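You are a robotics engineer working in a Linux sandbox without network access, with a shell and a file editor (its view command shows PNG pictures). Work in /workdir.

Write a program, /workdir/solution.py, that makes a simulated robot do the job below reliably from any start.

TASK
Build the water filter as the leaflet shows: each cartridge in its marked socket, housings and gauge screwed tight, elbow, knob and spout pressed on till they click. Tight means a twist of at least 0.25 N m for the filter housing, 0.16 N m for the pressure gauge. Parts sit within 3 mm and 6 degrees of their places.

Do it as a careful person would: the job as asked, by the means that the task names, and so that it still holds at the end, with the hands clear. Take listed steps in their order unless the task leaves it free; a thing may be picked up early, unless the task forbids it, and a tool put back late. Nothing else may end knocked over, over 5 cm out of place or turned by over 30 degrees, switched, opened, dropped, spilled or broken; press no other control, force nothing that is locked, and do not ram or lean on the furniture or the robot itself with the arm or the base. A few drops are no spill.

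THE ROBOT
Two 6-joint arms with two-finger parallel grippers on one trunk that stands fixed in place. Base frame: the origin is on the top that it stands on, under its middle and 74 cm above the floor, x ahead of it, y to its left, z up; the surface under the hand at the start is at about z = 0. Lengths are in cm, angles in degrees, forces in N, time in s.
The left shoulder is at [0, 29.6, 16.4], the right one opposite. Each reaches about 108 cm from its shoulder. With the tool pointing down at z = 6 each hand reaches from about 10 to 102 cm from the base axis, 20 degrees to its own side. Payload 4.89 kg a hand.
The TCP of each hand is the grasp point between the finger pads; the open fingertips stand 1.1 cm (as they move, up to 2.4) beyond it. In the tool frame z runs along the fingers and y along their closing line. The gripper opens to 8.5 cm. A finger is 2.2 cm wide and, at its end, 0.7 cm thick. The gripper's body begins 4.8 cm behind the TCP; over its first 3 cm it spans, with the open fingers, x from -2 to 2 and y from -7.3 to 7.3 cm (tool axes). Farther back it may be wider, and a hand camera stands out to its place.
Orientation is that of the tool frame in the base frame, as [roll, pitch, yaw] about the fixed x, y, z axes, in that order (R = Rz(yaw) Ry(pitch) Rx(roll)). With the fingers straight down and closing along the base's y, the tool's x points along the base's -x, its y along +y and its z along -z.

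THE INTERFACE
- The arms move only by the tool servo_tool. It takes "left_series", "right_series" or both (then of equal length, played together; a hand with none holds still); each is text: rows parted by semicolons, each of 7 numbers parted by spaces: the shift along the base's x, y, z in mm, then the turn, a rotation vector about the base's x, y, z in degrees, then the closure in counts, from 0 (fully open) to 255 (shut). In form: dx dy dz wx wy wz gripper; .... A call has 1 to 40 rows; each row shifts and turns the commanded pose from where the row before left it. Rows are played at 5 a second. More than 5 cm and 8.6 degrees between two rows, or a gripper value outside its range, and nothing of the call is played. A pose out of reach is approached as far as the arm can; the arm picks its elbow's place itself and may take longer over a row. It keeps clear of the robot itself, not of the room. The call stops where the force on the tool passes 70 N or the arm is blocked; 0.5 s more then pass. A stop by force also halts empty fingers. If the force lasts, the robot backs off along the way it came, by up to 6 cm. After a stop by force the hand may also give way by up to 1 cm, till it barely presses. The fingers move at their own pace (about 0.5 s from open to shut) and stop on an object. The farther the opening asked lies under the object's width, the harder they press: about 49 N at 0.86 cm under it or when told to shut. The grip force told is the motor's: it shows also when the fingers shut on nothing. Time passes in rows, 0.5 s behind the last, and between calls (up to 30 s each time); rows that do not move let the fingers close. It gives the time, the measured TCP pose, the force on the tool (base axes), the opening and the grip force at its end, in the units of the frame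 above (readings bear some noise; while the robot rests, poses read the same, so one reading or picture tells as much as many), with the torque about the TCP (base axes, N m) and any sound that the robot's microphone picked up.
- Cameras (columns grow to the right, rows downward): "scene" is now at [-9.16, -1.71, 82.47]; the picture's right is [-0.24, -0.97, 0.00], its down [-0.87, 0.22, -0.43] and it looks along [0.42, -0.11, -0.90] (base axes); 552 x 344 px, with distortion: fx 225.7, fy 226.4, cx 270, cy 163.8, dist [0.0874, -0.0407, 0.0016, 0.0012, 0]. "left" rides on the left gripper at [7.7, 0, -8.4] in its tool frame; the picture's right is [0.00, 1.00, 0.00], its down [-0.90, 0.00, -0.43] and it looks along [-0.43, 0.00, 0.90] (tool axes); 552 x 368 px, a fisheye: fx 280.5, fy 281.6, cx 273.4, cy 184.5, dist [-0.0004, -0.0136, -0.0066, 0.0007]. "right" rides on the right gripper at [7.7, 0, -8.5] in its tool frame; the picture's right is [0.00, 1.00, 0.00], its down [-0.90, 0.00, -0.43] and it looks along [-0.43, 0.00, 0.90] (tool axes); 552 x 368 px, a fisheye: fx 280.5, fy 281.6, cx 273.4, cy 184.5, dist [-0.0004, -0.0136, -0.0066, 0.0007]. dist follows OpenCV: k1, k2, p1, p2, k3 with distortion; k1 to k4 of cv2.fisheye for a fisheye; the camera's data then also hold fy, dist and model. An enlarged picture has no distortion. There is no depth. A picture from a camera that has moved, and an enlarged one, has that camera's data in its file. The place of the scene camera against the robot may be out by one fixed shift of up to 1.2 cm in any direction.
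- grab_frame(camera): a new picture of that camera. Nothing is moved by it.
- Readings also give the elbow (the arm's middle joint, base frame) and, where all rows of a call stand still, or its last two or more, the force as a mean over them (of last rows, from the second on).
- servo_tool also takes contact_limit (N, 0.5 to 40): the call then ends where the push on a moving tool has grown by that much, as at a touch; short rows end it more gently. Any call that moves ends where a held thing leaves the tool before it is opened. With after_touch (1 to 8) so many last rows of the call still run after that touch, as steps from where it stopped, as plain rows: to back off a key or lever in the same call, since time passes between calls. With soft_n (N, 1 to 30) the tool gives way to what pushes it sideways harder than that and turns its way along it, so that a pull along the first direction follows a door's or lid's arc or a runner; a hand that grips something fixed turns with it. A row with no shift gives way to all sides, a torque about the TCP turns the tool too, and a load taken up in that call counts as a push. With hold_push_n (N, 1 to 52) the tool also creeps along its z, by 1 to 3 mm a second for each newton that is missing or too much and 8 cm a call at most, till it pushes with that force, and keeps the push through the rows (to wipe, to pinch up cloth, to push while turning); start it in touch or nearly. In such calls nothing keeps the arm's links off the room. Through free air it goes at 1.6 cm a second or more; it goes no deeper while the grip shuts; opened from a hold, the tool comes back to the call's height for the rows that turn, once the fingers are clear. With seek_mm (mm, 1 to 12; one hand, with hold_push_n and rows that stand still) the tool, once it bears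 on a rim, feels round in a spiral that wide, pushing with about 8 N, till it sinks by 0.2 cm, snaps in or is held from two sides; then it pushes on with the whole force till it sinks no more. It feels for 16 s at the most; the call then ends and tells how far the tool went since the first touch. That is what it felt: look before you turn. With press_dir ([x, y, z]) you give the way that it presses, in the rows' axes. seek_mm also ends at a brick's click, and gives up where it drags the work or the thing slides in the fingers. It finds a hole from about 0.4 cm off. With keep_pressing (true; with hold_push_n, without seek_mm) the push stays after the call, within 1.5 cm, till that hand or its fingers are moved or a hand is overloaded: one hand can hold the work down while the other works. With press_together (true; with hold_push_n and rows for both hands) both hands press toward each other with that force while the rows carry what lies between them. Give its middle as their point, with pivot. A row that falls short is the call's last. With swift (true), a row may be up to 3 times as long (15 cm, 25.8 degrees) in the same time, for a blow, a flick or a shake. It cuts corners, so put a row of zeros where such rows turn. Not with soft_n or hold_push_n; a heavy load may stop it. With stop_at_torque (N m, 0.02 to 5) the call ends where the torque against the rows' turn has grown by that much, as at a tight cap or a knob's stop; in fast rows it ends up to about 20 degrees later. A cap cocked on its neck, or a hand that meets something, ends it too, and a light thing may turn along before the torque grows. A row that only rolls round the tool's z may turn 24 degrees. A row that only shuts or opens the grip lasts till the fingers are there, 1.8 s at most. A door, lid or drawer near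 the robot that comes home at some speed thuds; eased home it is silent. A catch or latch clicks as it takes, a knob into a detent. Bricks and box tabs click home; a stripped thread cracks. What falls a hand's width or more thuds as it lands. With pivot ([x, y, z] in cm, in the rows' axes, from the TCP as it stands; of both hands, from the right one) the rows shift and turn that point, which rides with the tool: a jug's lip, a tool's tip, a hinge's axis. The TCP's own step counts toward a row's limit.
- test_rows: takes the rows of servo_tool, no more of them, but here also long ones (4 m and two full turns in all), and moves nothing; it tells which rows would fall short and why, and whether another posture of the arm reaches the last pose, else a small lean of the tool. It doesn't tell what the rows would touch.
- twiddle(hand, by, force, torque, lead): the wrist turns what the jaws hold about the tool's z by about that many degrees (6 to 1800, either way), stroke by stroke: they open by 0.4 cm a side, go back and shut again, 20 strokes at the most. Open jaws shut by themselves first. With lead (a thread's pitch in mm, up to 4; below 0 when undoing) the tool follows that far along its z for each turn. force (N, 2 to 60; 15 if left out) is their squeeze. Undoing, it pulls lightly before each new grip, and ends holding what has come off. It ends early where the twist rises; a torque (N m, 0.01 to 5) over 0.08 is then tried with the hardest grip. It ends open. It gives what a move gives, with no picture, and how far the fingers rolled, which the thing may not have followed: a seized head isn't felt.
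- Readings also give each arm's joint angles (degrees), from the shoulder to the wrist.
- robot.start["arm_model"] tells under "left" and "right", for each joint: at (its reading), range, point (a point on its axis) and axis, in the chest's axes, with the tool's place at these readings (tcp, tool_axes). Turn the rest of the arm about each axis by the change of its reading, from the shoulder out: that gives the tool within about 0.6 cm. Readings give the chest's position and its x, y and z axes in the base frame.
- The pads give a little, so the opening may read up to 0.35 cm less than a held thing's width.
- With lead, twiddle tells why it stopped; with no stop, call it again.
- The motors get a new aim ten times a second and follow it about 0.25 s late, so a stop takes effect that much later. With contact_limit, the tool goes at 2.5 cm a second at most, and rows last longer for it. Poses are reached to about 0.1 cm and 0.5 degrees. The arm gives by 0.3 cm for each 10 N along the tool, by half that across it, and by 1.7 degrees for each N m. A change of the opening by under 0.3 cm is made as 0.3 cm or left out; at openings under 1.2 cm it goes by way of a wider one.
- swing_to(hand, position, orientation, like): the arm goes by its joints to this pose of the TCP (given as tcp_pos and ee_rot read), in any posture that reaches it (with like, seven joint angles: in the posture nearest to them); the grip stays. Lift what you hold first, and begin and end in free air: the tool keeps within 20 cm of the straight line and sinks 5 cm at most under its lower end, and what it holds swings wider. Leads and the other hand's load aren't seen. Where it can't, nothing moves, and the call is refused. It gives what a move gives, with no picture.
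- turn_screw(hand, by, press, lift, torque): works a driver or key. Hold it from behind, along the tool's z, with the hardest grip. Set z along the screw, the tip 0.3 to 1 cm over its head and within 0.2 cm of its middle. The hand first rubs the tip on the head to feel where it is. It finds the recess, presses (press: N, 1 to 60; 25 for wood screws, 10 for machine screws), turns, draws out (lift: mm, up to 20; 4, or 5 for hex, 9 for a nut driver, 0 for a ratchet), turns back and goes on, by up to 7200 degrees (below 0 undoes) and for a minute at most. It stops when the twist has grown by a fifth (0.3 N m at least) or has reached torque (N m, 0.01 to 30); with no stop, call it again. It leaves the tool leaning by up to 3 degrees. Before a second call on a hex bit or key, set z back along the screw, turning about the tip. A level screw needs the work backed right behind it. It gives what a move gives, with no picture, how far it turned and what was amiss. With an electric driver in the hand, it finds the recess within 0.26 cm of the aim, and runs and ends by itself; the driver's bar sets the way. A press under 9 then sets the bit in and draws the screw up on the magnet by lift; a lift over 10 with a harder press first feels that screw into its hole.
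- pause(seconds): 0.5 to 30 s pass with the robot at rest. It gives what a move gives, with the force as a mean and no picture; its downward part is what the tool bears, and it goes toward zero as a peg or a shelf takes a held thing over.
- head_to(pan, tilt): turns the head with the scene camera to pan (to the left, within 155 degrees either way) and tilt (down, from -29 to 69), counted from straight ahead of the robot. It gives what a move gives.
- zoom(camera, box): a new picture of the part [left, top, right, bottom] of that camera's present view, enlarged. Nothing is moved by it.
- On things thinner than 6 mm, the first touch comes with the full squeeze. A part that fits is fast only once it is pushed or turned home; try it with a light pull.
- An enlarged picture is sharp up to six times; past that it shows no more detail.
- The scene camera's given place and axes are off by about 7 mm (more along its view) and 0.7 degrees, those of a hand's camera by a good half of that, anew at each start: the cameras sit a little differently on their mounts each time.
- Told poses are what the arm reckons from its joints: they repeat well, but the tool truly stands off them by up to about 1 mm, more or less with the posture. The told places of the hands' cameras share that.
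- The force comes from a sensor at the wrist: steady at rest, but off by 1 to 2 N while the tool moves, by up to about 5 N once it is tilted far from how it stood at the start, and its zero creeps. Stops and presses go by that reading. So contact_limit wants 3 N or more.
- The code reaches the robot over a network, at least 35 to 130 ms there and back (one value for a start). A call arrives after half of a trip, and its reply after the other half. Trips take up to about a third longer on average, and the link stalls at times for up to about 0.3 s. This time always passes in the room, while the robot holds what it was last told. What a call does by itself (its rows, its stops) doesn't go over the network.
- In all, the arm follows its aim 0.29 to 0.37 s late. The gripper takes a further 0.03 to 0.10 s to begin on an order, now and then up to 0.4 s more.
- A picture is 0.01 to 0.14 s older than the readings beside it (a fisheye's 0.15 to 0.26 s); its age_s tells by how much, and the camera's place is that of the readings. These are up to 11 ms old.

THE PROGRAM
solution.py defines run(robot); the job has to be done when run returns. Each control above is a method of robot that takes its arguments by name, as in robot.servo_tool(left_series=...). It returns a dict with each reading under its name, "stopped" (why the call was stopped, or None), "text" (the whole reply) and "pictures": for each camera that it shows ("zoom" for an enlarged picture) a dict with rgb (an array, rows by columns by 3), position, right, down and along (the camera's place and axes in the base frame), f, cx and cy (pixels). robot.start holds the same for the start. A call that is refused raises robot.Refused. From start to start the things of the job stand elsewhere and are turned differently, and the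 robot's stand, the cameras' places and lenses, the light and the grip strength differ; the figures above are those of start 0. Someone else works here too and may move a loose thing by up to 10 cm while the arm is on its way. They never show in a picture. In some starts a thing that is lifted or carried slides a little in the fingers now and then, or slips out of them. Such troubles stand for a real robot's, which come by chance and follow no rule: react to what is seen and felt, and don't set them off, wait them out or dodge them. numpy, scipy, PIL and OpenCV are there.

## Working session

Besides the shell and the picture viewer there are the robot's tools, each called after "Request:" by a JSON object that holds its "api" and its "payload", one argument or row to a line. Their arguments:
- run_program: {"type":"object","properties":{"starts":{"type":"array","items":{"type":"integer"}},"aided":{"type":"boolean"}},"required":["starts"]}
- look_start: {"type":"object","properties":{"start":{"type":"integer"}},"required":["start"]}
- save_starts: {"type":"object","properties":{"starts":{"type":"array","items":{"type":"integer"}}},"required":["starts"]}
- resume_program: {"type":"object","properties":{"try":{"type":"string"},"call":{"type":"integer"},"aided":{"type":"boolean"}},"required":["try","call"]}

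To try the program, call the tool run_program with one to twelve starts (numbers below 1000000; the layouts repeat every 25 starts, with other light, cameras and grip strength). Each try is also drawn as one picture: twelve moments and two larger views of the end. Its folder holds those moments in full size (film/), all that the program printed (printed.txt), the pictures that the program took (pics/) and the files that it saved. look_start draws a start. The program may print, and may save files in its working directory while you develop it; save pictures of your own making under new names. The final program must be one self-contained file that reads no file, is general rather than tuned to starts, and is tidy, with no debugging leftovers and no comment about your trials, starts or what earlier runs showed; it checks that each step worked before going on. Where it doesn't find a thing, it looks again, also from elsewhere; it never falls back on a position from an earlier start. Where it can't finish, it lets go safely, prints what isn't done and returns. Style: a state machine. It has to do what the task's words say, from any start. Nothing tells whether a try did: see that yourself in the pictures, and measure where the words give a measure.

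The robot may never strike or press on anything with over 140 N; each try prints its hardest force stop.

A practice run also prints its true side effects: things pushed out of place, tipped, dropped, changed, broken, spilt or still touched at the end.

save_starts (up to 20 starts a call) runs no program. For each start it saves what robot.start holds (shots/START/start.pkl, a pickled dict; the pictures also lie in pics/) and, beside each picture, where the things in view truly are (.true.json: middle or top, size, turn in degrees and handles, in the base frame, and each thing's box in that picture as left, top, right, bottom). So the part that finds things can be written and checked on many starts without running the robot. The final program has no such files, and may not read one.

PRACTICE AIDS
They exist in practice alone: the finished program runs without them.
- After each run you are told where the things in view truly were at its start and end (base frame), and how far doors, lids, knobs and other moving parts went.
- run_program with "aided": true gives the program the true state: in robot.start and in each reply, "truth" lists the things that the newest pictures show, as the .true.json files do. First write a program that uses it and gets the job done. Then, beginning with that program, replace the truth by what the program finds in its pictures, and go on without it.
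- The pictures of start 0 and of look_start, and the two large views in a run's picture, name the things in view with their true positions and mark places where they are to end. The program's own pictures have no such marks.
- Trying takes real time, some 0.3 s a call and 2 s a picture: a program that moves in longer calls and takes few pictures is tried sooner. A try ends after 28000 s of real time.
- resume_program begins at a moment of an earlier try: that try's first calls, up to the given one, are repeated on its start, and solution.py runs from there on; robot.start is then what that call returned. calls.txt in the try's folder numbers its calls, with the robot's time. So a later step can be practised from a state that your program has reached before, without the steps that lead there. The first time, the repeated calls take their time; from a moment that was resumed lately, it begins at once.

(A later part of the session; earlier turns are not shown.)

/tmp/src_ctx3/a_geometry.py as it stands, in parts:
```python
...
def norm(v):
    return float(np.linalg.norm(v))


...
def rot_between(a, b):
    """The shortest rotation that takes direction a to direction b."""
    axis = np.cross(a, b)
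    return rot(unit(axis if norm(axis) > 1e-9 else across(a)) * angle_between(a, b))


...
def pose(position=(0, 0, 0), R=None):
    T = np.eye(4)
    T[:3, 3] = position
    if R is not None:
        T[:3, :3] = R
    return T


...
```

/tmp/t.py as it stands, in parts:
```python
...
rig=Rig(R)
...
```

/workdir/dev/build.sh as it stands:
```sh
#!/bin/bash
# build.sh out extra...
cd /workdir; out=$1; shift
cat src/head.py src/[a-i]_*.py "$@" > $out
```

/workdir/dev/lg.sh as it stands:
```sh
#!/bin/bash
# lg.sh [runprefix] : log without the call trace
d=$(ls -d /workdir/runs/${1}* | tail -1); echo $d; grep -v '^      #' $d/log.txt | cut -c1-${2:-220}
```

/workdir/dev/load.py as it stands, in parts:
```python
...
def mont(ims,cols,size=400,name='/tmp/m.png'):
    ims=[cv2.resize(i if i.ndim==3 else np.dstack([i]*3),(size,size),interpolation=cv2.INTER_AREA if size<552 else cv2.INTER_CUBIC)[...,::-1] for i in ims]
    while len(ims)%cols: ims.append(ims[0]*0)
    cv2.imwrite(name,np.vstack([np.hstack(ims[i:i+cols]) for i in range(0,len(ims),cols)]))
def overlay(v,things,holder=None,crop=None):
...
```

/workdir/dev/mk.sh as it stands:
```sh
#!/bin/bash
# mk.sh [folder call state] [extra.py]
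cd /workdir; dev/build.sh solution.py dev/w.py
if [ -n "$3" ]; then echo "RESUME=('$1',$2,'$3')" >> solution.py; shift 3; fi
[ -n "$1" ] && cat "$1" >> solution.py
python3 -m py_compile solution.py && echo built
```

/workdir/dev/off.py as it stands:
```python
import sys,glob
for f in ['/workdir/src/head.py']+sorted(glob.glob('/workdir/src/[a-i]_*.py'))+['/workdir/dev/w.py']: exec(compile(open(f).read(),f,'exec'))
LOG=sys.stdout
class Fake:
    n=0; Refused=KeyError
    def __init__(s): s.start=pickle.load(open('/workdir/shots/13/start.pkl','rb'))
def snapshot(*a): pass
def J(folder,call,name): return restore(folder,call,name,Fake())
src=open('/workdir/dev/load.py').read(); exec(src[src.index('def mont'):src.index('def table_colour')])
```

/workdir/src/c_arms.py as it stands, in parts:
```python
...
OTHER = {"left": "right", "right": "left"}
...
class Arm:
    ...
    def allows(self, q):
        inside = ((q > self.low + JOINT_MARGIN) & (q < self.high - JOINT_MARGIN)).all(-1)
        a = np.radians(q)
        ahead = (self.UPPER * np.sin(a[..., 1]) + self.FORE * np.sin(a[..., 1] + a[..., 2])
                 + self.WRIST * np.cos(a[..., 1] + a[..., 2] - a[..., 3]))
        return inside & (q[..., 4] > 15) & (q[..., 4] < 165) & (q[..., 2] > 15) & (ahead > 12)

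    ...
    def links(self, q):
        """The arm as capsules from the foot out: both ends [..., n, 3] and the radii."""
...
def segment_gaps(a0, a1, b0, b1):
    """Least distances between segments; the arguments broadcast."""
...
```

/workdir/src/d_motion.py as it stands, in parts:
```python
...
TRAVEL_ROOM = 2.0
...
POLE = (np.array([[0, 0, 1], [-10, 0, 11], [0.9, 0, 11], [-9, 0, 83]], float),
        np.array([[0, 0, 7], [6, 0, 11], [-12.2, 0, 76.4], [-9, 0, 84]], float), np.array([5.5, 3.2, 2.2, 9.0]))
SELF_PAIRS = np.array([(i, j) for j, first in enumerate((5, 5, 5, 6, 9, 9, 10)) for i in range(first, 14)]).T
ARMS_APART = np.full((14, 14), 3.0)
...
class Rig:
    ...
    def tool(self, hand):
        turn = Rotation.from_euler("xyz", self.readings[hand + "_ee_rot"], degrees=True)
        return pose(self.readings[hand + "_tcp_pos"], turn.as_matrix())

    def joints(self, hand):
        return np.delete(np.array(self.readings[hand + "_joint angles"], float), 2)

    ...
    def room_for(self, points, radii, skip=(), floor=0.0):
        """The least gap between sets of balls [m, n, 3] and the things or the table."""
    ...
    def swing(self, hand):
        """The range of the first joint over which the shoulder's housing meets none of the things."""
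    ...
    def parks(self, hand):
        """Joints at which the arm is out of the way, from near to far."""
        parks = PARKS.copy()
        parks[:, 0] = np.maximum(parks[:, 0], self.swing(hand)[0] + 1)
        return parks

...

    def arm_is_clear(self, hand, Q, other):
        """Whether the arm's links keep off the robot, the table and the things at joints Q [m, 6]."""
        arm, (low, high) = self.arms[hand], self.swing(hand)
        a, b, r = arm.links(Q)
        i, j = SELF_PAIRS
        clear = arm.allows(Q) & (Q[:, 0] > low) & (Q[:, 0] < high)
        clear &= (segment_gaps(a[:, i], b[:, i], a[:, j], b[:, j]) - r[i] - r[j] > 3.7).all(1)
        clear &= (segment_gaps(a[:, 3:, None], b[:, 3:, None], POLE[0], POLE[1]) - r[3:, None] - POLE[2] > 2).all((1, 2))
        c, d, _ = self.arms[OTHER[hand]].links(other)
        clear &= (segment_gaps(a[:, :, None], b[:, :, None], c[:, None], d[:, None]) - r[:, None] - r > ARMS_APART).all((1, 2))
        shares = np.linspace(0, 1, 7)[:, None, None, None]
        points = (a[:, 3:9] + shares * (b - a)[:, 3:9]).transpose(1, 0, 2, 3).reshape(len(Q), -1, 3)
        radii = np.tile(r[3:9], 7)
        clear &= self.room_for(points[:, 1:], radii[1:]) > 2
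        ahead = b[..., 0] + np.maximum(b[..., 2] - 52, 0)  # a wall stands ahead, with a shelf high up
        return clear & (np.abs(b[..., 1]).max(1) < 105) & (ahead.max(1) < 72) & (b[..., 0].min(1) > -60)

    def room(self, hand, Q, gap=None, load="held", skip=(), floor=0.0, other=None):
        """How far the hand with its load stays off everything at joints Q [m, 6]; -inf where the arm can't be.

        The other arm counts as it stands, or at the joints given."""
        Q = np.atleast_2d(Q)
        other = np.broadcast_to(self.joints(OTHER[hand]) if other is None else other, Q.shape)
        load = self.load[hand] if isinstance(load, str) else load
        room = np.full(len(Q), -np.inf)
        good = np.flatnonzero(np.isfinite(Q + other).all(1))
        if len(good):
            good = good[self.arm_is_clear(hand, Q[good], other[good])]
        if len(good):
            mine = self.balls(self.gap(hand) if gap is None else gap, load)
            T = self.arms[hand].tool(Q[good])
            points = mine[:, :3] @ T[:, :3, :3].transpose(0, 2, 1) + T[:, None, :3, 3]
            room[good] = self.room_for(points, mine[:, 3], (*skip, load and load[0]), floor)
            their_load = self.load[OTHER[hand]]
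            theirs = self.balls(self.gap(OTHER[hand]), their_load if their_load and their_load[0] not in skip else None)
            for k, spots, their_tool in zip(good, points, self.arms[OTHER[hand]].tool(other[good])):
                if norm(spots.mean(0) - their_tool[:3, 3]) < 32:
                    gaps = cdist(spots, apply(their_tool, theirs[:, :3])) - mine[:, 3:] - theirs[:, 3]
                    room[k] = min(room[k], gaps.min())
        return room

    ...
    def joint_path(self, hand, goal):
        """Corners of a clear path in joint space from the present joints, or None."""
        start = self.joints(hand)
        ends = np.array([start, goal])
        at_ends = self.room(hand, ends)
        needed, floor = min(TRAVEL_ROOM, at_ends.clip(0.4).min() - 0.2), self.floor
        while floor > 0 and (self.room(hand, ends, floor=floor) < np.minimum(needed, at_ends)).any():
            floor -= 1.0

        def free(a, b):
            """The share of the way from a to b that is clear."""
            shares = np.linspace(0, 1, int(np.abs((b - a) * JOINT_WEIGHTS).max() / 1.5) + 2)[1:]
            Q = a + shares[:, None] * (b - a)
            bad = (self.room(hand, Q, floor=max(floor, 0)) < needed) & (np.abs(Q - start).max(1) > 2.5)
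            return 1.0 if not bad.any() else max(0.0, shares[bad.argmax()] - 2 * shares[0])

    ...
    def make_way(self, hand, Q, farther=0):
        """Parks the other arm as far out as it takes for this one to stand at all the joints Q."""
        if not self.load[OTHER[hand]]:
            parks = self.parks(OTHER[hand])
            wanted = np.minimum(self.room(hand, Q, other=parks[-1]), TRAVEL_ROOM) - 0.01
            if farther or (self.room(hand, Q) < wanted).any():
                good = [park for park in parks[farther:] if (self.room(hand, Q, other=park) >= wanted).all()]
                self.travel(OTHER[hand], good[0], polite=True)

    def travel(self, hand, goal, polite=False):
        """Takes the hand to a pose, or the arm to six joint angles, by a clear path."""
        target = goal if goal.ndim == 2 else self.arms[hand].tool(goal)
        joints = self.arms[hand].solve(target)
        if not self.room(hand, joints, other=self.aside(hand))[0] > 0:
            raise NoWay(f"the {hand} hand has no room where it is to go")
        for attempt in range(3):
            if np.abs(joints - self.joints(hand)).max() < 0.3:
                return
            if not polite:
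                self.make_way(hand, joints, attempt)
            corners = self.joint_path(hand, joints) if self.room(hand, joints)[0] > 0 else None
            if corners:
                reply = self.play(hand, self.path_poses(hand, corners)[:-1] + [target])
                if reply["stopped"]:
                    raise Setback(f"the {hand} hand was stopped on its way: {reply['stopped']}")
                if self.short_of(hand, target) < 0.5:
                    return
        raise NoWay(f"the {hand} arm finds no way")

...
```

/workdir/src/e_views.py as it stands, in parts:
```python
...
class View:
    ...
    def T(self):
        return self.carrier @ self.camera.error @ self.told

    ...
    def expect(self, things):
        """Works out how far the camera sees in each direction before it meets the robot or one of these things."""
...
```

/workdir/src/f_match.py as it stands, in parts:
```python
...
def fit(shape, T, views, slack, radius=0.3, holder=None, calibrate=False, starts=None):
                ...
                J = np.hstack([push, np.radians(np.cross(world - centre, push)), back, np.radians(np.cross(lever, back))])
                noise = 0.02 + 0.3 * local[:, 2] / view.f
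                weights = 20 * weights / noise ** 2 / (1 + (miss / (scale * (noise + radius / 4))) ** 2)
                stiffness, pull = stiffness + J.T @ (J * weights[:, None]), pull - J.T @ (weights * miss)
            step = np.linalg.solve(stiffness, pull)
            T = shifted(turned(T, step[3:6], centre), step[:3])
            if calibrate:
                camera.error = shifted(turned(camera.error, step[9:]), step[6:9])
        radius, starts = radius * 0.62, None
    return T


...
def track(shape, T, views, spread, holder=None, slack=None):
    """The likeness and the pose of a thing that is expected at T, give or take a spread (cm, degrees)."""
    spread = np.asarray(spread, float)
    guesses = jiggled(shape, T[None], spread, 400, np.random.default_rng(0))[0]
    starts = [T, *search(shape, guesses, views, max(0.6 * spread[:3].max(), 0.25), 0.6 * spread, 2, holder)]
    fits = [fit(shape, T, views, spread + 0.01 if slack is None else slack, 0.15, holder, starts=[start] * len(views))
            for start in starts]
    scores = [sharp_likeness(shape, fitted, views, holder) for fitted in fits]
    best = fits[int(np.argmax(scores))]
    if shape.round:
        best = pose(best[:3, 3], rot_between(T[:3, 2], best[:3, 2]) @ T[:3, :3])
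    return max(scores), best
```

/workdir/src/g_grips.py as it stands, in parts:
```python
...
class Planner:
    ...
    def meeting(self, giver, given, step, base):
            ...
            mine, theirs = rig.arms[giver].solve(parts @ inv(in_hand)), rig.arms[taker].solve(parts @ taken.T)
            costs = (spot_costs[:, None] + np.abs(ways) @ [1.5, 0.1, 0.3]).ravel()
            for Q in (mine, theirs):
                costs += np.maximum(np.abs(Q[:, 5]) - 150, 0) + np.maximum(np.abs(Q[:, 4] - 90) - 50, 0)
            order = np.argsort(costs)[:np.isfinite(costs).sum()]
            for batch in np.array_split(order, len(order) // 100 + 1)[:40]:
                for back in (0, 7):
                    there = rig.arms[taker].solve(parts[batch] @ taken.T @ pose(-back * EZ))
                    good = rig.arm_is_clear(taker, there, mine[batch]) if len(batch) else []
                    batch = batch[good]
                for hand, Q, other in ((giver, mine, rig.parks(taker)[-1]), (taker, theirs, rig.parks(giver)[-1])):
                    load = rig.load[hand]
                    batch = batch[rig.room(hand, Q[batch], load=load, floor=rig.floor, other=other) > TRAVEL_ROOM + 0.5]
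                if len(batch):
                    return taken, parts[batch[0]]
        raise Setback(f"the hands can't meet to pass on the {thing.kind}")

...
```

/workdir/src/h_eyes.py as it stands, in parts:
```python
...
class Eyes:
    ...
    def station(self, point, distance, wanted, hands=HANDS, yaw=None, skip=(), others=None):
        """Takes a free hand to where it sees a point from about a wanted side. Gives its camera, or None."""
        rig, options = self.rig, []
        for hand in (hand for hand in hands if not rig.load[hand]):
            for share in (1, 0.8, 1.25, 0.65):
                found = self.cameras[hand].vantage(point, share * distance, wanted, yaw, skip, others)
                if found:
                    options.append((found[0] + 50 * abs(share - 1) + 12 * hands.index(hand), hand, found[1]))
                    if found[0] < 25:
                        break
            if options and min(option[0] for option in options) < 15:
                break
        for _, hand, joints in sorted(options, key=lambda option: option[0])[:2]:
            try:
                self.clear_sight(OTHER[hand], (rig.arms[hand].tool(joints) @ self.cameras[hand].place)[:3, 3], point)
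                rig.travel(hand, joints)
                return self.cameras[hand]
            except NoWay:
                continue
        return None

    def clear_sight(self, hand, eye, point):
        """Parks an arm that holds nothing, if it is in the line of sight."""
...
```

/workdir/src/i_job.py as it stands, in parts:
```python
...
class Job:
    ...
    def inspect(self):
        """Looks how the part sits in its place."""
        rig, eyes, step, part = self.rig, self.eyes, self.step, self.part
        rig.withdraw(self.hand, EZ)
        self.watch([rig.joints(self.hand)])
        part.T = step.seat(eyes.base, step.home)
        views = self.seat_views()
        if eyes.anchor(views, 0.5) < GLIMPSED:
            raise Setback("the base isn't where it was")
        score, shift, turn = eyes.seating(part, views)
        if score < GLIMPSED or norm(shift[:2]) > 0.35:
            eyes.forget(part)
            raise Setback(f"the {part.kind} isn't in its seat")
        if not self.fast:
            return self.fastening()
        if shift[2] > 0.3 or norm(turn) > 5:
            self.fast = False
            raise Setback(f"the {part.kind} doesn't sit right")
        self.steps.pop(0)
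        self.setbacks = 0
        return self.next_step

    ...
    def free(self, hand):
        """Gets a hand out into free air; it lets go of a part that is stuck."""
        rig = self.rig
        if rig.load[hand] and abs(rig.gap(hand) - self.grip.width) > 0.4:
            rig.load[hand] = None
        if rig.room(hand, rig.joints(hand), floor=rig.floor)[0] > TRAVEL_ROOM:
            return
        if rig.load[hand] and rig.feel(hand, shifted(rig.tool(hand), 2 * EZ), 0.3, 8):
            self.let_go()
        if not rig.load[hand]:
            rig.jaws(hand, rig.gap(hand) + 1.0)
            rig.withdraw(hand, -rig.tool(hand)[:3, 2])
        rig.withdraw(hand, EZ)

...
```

```bash
cd /workdir && cat > dev/ed.py <<'E'
def sub(p,a,b):
    s=open(p).read(); assert s.count(a)==1,(p,a,s.count(a)); open(p,'w').write(s.replace(a,b))
def span(p,a,b,new):
    s=open(p).read(); i=s.index(a); j=s.index(b,i) if b else len(s); open(p,'w').write(s[:i]+new+s[j:])
A,B,P,C,M,V,F,G,H,J=['/workdir/src/'+x for x in 'a_geometry.py b_shapes.py b_z_parts.py c_arms.py d_motion.py e_views.py f_match.py g_grips.py h_eyes.py i_job.py'.split()]
W='/workdir/dev/w.py'
E
python3 - <<'E'
exec(open('/workdir/dev/ed.py').read())
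span(M,'    def arm_is_clear(','    def room(self','''    def arm_margin(self, hand, Q, other):
        """How much farther than needed the arm's links stay off the robot, the table and the things at joints Q [m, 6]."""
        arm, (low, high) = self.arms[hand], self.swing(hand)
        a, b, r = arm.links(Q)
        c, d, _ = self.arms[OTHER[hand]].links(other)
        i, j = SELF_PAIRS
        shares = np.linspace(0, 1, 7)[:, None, None, None]
        points = (a[:, 3:9] + shares * (b - a)[:, 3:9]).transpose(1, 0, 2, 3).reshape(len(Q), -1, 3)
        margins = [
            segment_gaps(a[:, i], b[:, i], a[:, j], b[:, j]) - r[i] - r[j] - 3.7,
            segment_gaps(a[:, 3:, None], b[:, 3:, None], POLE[0], POLE[1]) - r[3:, None] - POLE[2] - 2,
            segment_gaps(a[:, :, None], b[:, :, None], c[:, None], d[:, None]) - r[:, None] - r - ARMS_APART,
            self.room_for(points[:, 1:], np.tile(r[3:9], 7)[1:]) - 2,
            72 - b[..., 0] - np.maximum(b[..., 2] - 52, 0),  # a wall stands ahead, with a shelf high up
            np.minimum(105 - np.abs(b[..., 1]), 60 + b[..., 0]),
        ]
        margin = np.min([margin.reshape(len(Q), -1).min(1) for margin in margins], 0)
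        return np.where(arm.allows(Q) & (Q[:, 0] > low) & (Q[:, 0] < high), margin, -99.0)

''')
sub(M,'skip=(), floor=0.0, other=None):\n        """How far the hand','skip=(), floor=0.0, other=None, margin=0.0):\n        """How far the hand')
sub(M,'''        The other arm counts as it stands, or at the joints given."""''','''        The other arm counts as it stands, or at the joints given. The arm's links are to keep the margin."""''')
sub(M,'good = good[self.arm_is_clear(hand, Q[good], other[good])]','good = good[self.arm_margin(hand, Q[good], other[good]) > np.broadcast_to(margin, len(Q))[good]]')
sub(M,'''        at_ends = self.room(hand, ends)
''','''        pinch = min(self.arm_margin(hand, start[None], self.joints(OTHER[hand])[None])[0] - 0.3, 0)
        at_ends = self.room(hand, ends, margin=pinch)
''')
sub(M,'(self.room(hand, ends, floor=floor) < np','(self.room(hand, ends, floor=floor, margin=pinch) < np')
sub(M,'''            bad = (self.room(hand, Q, floor=max(floor, 0)) < needed) & (np.abs(Q - start).max(1) > 2.5)
''','''            gone = np.abs(Q - start).max(1)
            bad = (self.room(hand, Q, floor=max(floor, 0), margin=pinch * (gone < 25)) < needed) & (gone > 2.5)
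''')
span(M,'            wanted = np.minimum(self.room(hand, Q, other=parks[-1])','    def travel(','''            Q = np.atleast_2d(Q)
            Q = Q[np.isfinite(Q).all(1)]

            def ease_with(other):
                other = np.broadcast_to(other, Q.shape)
                return np.minimum([self.arm_margin(hand, Q, other), self.room(hand, Q, other=other, margin=-99)], TRAVEL_ROOM)

            wanted = ease_with(parks[-1]) - 0.01 if len(Q) else None
            if len(Q) and (farther or (ease_with(self.joints(OTHER[hand])) < wanted).any()):
                self.travel(OTHER[hand], next(park for park in parks[farther:] if (ease_with(park) >= wanted).all()), polite=True)

''')
sub(G,'good = rig.arm_is_clear(taker, there, mine[batch]) if len(batch) else []\n                    batch = batch[good]','batch = batch[rig.arm_margin(taker, there, mine[batch]) > 0.5] if len(batch) else batch')
sub(F,'''        radius, starts = radius * 0.62, None
    return T
''','''        radius, starts = radius * 0.62, None
    return pose(T[:3, 3], rot_between(first[:3, 2], T[:3, 2]) @ first[:3, :3]) if shape.round else T
''')
sub(F,'''    best = fits[int(np.argmax(scores))]
    if shape.round:
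        best = pose(best[:3, 3], rot_between(T[:3, 2], best[:3, 2]) @ T[:3, :3])
    return max(scores), best
''','''    return max(scores), fits[int(np.argmax(scores))]
''')
sub(J,'norm(shift[:2]) > 0.35','norm(shift[:2]) > 0.6')
sub(J,'if rig.room(hand, rig.joints(hand), floor=rig.floor)[0] > TRAVEL_ROOM:','if rig.room(hand, rig.joints(hand), floor=rig.floor, margin=-100)[0] > TRAVEL_ROOM:')
E
cat > /tmp/d.py <<'E'
exec(open('/workdir/dev/off.py').read())
ims=[]
for call,name in ((205,'next_step'),(253,'next_step'),(299,'next_step'),(275,'insert')):
    j=J('026',call,name)
    for v in j.recent[-2:]:
        v.expect([]); ims.append(overlay(v,[j.eyes.base,j.part]))
mont(ims,4,450)
j=J('026',311,'failed'); rig=j.rig
t=time.time(); print(rig.joint_path('left',rig.parks('left')[1]),time.time()-t)
E
python3 /tmp/d.py
```

```text
[array([-69.9,  -5. ,  90. ,  85.2,  90.2,   0.1]), array([-115.,   -5.,   90.,   85.,   90.,    0.])] 0.019997835159301758
```

View /tmp/m.png

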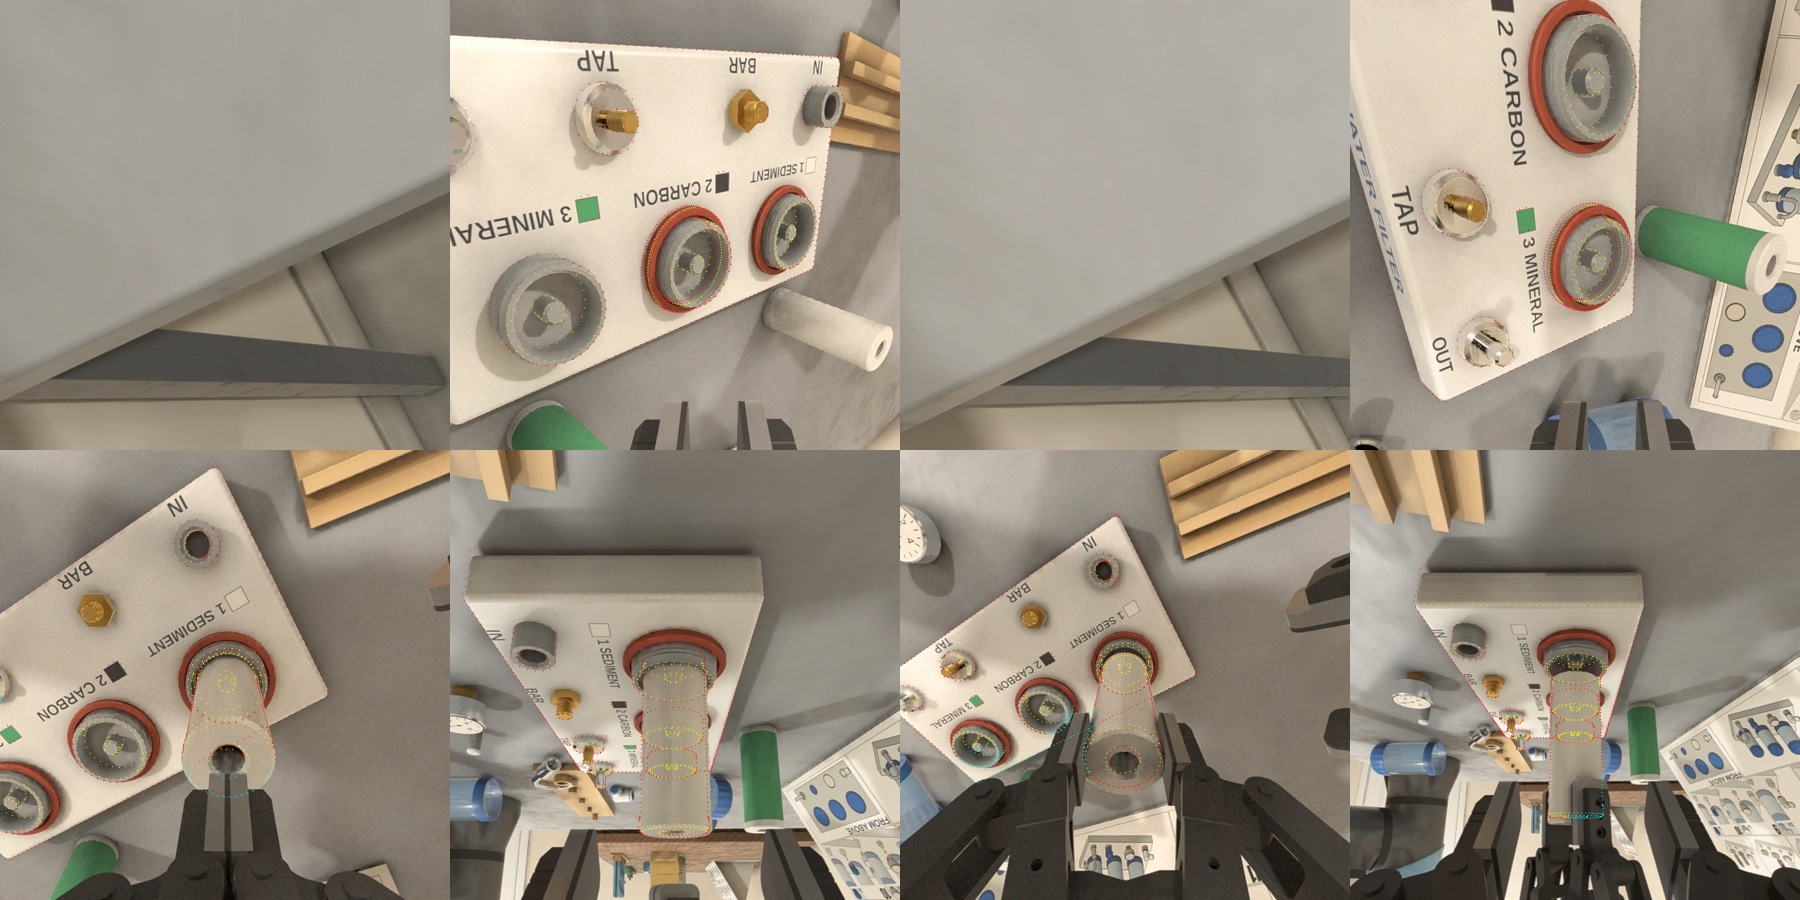

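```bash
cd /workdir && python3 - <<'E'
exec(open('/workdir/dev/ed.py').read())
sub(H,'''                self.clear_sight(OTHER[hand], (rig.arms[hand].tool(joints) @ self.cameras[hand].place)[:3, 3], point)
                rig.travel(hand, joints)
''','''                if others is None:
                    self.clear_sight(OTHER[hand], (rig.arms[hand].tool(joints) @ self.cameras[hand].place)[:3, 3], point)
                rig.travel(hand, joints, polite=others is not None)
''')
E
dev/mk.sh 026 301 pick
```

```text
built
```

Request:
{"api": "resume_program", "payload": {
  "try": "026_start13",
  "call": 301,
  "aided": true
}}

```text
start 13: the program ran to its end; ended at 1790 s after 665 calls; force stops 0; side effects: none; picture: runs/027_start13/film.png
truly, at the start (base frame, cm): filter base middle [35.9, -4.1, 2.7], turned -90.0 degrees; rubber gasket middle [33.8, 33.5, 1.8], turned -99.0 degrees; sediment cartridge middle [47.0, 8.6, 5.0], turned -65.0 degrees; rubber gasket middle [32.4, 25.1, 1.8], turned -99.0 degrees; carbon cartridge middle [23.0, 21.0, 5.0], turned 150.0 degrees; rubber gasket middle [31.0, 16.7, 1.8], turned -99.0 degrees; mineral cartridge middle [47.2, -13.4, 5.0], turned -80.0 degrees; mesh strainer middle [19.7, -12.3, 1.3], turned -30.0 degrees; filter housing middle [40.9, -28.1, 2.9], turned -20.0 degrees; filter housing middle [40.2, -43.1, 2.9], turned -137.0 degrees; inlet elbow middle [31.3, -34.4, 0.9], turned -80.0 degrees; pressure gauge middle [22.1, -4.8, 1.5], turned -22.0 degrees; tap knob middle [43.5, -55.2, 1.4], turned 19.0 degrees; swan-neck spout middle [24.4, -24.4, 1.5], turned -33.0 degrees; water filter leaflet middle [67.2, -14.6, 13.3], turned -98.0 degrees; gasket rest middle [32.4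, 25.1, 0.8], turned -99.0 degrees
truly, at the end (base frame, cm): filter base middle [35.7, -0.4, 3.2], turned -87.0 degrees; rubber gasket middle [39.1, -8.7, 3.6], turned 2.0 degrees; sediment cartridge middle [38.1, 8.0, 9.0], turned -162.0 degrees; rubber gasket middle [38.5, -0.3, 3.8], turned -100.0 degrees; carbon cartridge middle [38.6, -0.4, 8.6], turned 114.0 degrees; rubber gasket middle [38.0, 8.1, 4.2], turned 13.0 degrees; mineral cartridge middle [39.0, -8.8, 8.2], turned 170.0 degrees; mesh strainer middle [19.7, -12.3, 1.3], turned -30.0 degrees; filter housing middle [38.0, 7.8, 9.8], turned 62.0 degrees; filter housing middle [48.0, 24.2, 2.9], turned 93.0 degrees; filter housing middle [40.2, -43.1, 2.9], turned -137.0 degrees; inlet elbow middle [31.3, -34.4, 0.9], turned -80.0 degrees; pressure gauge middle [22.1, -4.8, 1.5], turned -22.0 degrees; tap knob middle [43.5, -55.2, 1.4], turned 19.0 degrees; swan-neck spout middle [24.4, -24.4, 1.5], turned -33.0 degrees; leaf sieve middle [32.5, 105.5, 2.0], turned -90.0 degrees
  in screw #541
setback: the housing doesn't come tight
  in screw #629
setback: the housing doesn't come tight
  in screw #708
setback: the housing doesn't come tight
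  in screw #799
setback: the housing doesn't come tight
  in inspect #807
setback: the housing isn't in its seat
  in pick #834
setback: the housing slipped out of the left hand
  in inspect #844
setback: the housing isn't in its seat
  in pick #958
setback: the right arm finds no way
setback: the right arm finds no way
not done: housing, housing, housing, strainer, elbow, gauge, knob, spout
end #966 t1790 cpu102 left 8
```

```bash
cd /workdir; dev/lg.sh 027 170 | grep -v "^NEXT\|^LOCATE\|anchor" | tail -120
```

```text
/workdir/runs/027_start13
PICK #301 t668 cpu1 carbon
    pick #301 right top lean 0 on True
    follow #306 carbon 0.61 views 1 at [22.97 20.94  5.  ] moved [ 0.21 -0.14 -0.02] [ 0.1 -0.5 -0. ] err [-0.03 -0.06 -0.  ]
    follow #306 carbon 0.61 views 2 at [22.81 21.03  4.98] moved [-0.21  0.08 -0.02] [-0.   0.6  0. ] err [-0.19  0.03 -0.02]
CARRY #312 t691 cpu3 carbon
AIM #314 t705 cpu4 carbon
    weigh_up #316 0.65 views 2 in-hand change [-0.11 -0.13 -0.13] [-0.2 -0.3  0. ] foot [38.52 -4.28 12.54] err [-0.11  0.04  0.04]
    weigh_up #323 0.56 views 2 in-hand change [-0.   -0.01  0.05] [0.1 0.  0. ] foot [38.66 -4.12  5.45] err [-0.15  0.06  0.05]
INSERT #326 t718 cpu7 carbon
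PRESS #335 t732 cpu7 carbon
INSPECT #346 t746 cpu7 carbon
    seating #349 carbon 0.59 views 2 off [0.04 0.05 0.07] [ 0.2  0.  -0. ] err [-0.18 -0.05 -0.03]
    follow #351 mineral 0.69 views 1 at [ 47.31 -13.52   5.  ] moved [-0.09 -0.07 -0.2 ] [0.8 0.9 0. ] err [ 0.11 -0.12 -0.  ]
PICK #351 t750 cpu8 mineral
    pick #351 left top lean 0 on True
    follow #356 mineral 0.72 views 1 at [ 47.06 -13.42   5.01] moved [-0.27  0.12  0.01] [0.2 0.2 0. ] err [-0.14 -0.02  0.01]
    follow #356 mineral 0.70 views 2 at [ 47.27 -13.49   5.  ] moved [ 0.23 -0.07 -0.  ] [ 0.1 -0.2 -0. ] err [ 0.07 -0.09  0.  ]
CARRY #362 t774 cpu10 mineral
AIM #364 t785 cpu10 mineral
    weigh_up #366 0.51 views 2 in-hand change [ 0.24  0.01 -0.11] [-0.2  0.2  0. ] foot [ 38.71 -12.31  12.54] err [-0.02  0.18  0.14]
    weigh_up #370 0.55 views 2 in-hand change [0.03 0.07 0.11] [-0.2  0.9  0. ] foot [ 38.65 -12.47   5.34] err [0.   0.08 0.04]
INSERT #373 t795 cpu12 mineral
PRESS #382 t810 cpu12 mineral
INSPECT #393 t824 cpu12 mineral
    seating #396 mineral 0.57 views 2 off [0.1  0.07 0.01] [ 0.6 -0.6 -0. ] err [-0.02  0.11 -0.04]
    follow #398 housing 0.64 views 1 at [ 40.84 -28.33   2.92] moved [-0.13 -0.31 -0.  ] [ 0.1  0.2 -0.2] err [-0.06 -0.23  0.02]
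PICK #398 t828 cpu14 housing
    pick #398 left side lean 0 on True
    follow #403 housing 0.65 views 1 at [ 40.73 -28.1    2.93] moved [-0.11  0.2  -0.01] [-0.1 -0.2  0.3] err [-0.17 -0.    0.03]
    follow #403 housing 0.69 views 2 at [ 40.78 -28.2    2.85] moved [ 0.05 -0.08 -0.09] [-0.1 -0.1 -0.3] err [-0.12 -0.1  -0.05]
PASS_OVER #409 t856 cpu16 housing
    meeting #409 lean 0 at [16.   11.78 14.22]
    weigh_up #414 0.55 views 2 in-hand change [ 0.07 -0.15 -0.05] [-0.   0.6 -0.8] foot [15.84 11.81 14.21] err [-0.09  0.2  -0.14]
    weigh_up #417 0.57 views 2 in-hand change [-0.15  0.    0.13] [-0.  -0.6  0. ] foot [15.84 11.63 14.23] err [-0.09 -0.04 -0.08]
CARRY #424 t882 cpu19 housing
AIM #426 t887 cpu19 housing
    weigh_up #428 0.56 views 2 in-hand change [-0.07 -0.06  0.  ] [ 0.  -0.3  0. ] foot [38.55  4.28 15.46] err [-0.09 -0.02  0.01]
    weigh_up #435 0.53 views 2 in-hand change [0.26 0.08 0.11] [-1.2  2.7 -0. ] foot [38.35  4.55  5.34] err [-0.08 -0.1  -0.12]
    weigh_up #441 0.50 views 2 in-hand change [-0.12 -0.02 -0.11] [ 0.6 -1.7  0. ] foot [38.73  4.22  5.58] err [-0.12 -0.05  0.03]
INSERT #444 t906 cpu22 housing
SCREW #452 t920 cpu23 housing
  !! Setback("the housing doesn't come tight") [('screw', 2096)]
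RECOVER #541 t1058 cpu23 housing
INSPECT #546 t1063 cpu24 housing
    seating #550 housing 0.60 views 2 off [ 0.07 -0.01 -0.  ] [ 0.3 -0.2 -0. ] err [-0.14  0.01 -0.11]
SCREW #550 t1066 cpu25 housing
  !! Setback("the housing doesn't come tight") [('screw', 2096)]
RECOVER #629 t1156 cpu25 housing
INSPECT #637 t1164 cpu26 housing
    seating #641 housing 0.61 views 2 off [0.03 0.   0.01] [ 0.3  0.  -0. ] err [-0.11  0.05 -0.12]
SCREW #641 t1167 cpu27 housing
  !! Setback("the housing doesn't come tight") [('screw', 2096)]
RECOVER #708 t1246 cpu27 housing
INSPECT #713 t1251 cpu27 housing
    seating #717 housing 0.61 views 2 off [0.03 0.02 0.  ] [ 0.4  0.  -0. ] err [-0.12  0.13 -0.14]
SCREW #717 t1253 cpu29 housing
  !! Setback("the housing doesn't come tight") [('screw', 2096)]
RECOVER #799 t1348 cpu29 housing
INSPECT #804 t1353 cpu29 housing
    seating #807 housing 0.57 views 2 off [ 0.09  0.71 -0.44] [ 6.7  1.3 -0. ] err [-0.18  0.02 -0.35]
    forget #807 housing [38.22  4.52  8.55] err [-0.18  0.02 -0.35]
  !! Setback("the housing isn't in its seat") [('inspect', 2123)]
RECOVER #807 t1354 cpu30 housing
SEARCH #807 t1354 cpu31 housing
    find housing ['0.43 [38.8  4.9  8.5]', '0.34 [37.7  4.   8.1]', '0.18 [39.5 -1.4  6.7]', '0.17 [31.9  4.8  6.3]'] 1s
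    follow #812 housing 0.33 views 1 at [38.8   4.94  8.46] moved [0. 0. 0.] [0. 0. 0.] err [ 0.4   0.44 -0.44]
    follow #814 housing 0.41 views 1 at [37.72  4.    8.07] moved [0. 0. 0.] [0. 0. 0.] err [-0.68 -0.5  -0.83]
    find housing ['0.58 [38.4  4.5  8.9]', '0.40 [38.4  4.5  7.9]', '0.23 [37.1  4.4  9.5]', '0.18 [38.5  5.5  4.9]'] 2s
    follow #822 housing 0.57 views 1 at [38.3   4.59  8.76] moved [-0.1   0.02 -0.13] [-0.4  0.4  0. ] err [-0.1   0.09 -0.14]
    follow #824 housing 0.57 views 1 at [38.35  4.59  8.78] moved [0.06 0.01 0.02] [ 0.1 -0.1 -0. ] err [-0.05  0.09 -0.12]
PICK #824 t1394 cpu39 housing
    pick #824 left top lean 0 on True
    follow #828 housing 0.59 views 1 at [38.36  4.45  8.35] moved [ 0.03 -0.14 -0.43] [-0.1 -0.2  0. ] err [-0.04 -0.05 -0.55]
    follow #828 housing 0.59 views 2 at [38.25  4.49  8.73] moved [-0.13  0.05  0.37] [ 0.2  0.2 -0. ] err [-0.15 -0.01 -0.17]
  !! Setback('the housing slipped out of the left hand') [('pick', 1849), ('withdraw', 903), ('line', 669), ('play', 660)]
RECOVER #834 t1413 cpu40 housing
INSPECT #840 t1427 cpu41 housing
    seating #844 housing 0.27 views 2 off [-0.31 -0.33 -0.98] [ 2.6  1.4 -0.2] err [ 0.34  1.   -2.92]
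    forget #844 housing [38.34  8.8   6.88] err [ 0.34  1.   -2.92]
  !! Setback("the housing isn't in its seat") [('inspect', 2123)]
RECOVER #844 t1432 cpu42 housing
SEARCH #844 t1432 cpu42 housing
    find housing ['0.13 [38.7 15.5  3.7]', '0.13 [39.  12.7  2.8]', '0.11 [47.   9.   2.2]', '0.09 [39.2 18.3  3.5]'] 0s
    find housing ['0.17 [41.2  8.1  5.8]', '0.13 [60.8  9.5  0.6]', '0.12 [58.5  9.5  2.7]', '0.12 [57.4  9.5  1.4]'] 1s
    find housing ['0.57 [ 40.4 -43.    3. ]', '0.44 [ 41.1 -42.5   3.3]', '0.40 [ 10.2 -28.9   3.8]', '0.36 [  9.4 -29.3   3. ]'] 10s
    find housing ['0.58 [ 40.3 -43.3   3.4]', '0.47 [ 40.7 -43.1   3.8]', '0.38 [  9.7 -29.    3.3]', '0.35 [ 10.5 -28.8   3.3]'] 13s
    follow #949 housing 0.76 views 1 at [  9.44 -29.27   2.95] moved [ 0.05 -0.19 -0.22] [ 0.  -0.3 -0.6] err [-0.06 -0.07  0.05]
PICK #949 t1722 cpu88 housing
    pick #949 left foot lean 45 on True
    follow #953 housing 0.73 views 1 at [  9.4  -29.22   2.91] moved [-0.03  0.12 -0.01] [-0.  -0.3  0.8] err [-0.1  -0.02  0.01]
    follow #953 housing 0.81 views 2 at [  9.44 -29.26   2.96] moved [ 0.04 -0.06  0.05] [ 0.  -0.1 -0.3] err [-0.06 -0.06  0.06]
  !! NoWay('the right arm finds no way') [('pick', 1849), ('withdraw', 902), ('make_way', 860), ('travel', 880)]
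GIVE_UP #958 t1747 cpu96 housing
SET_ASIDE #959 t1755 cpu102 housing
FINISH #964 t1776 cpu102 housing
```

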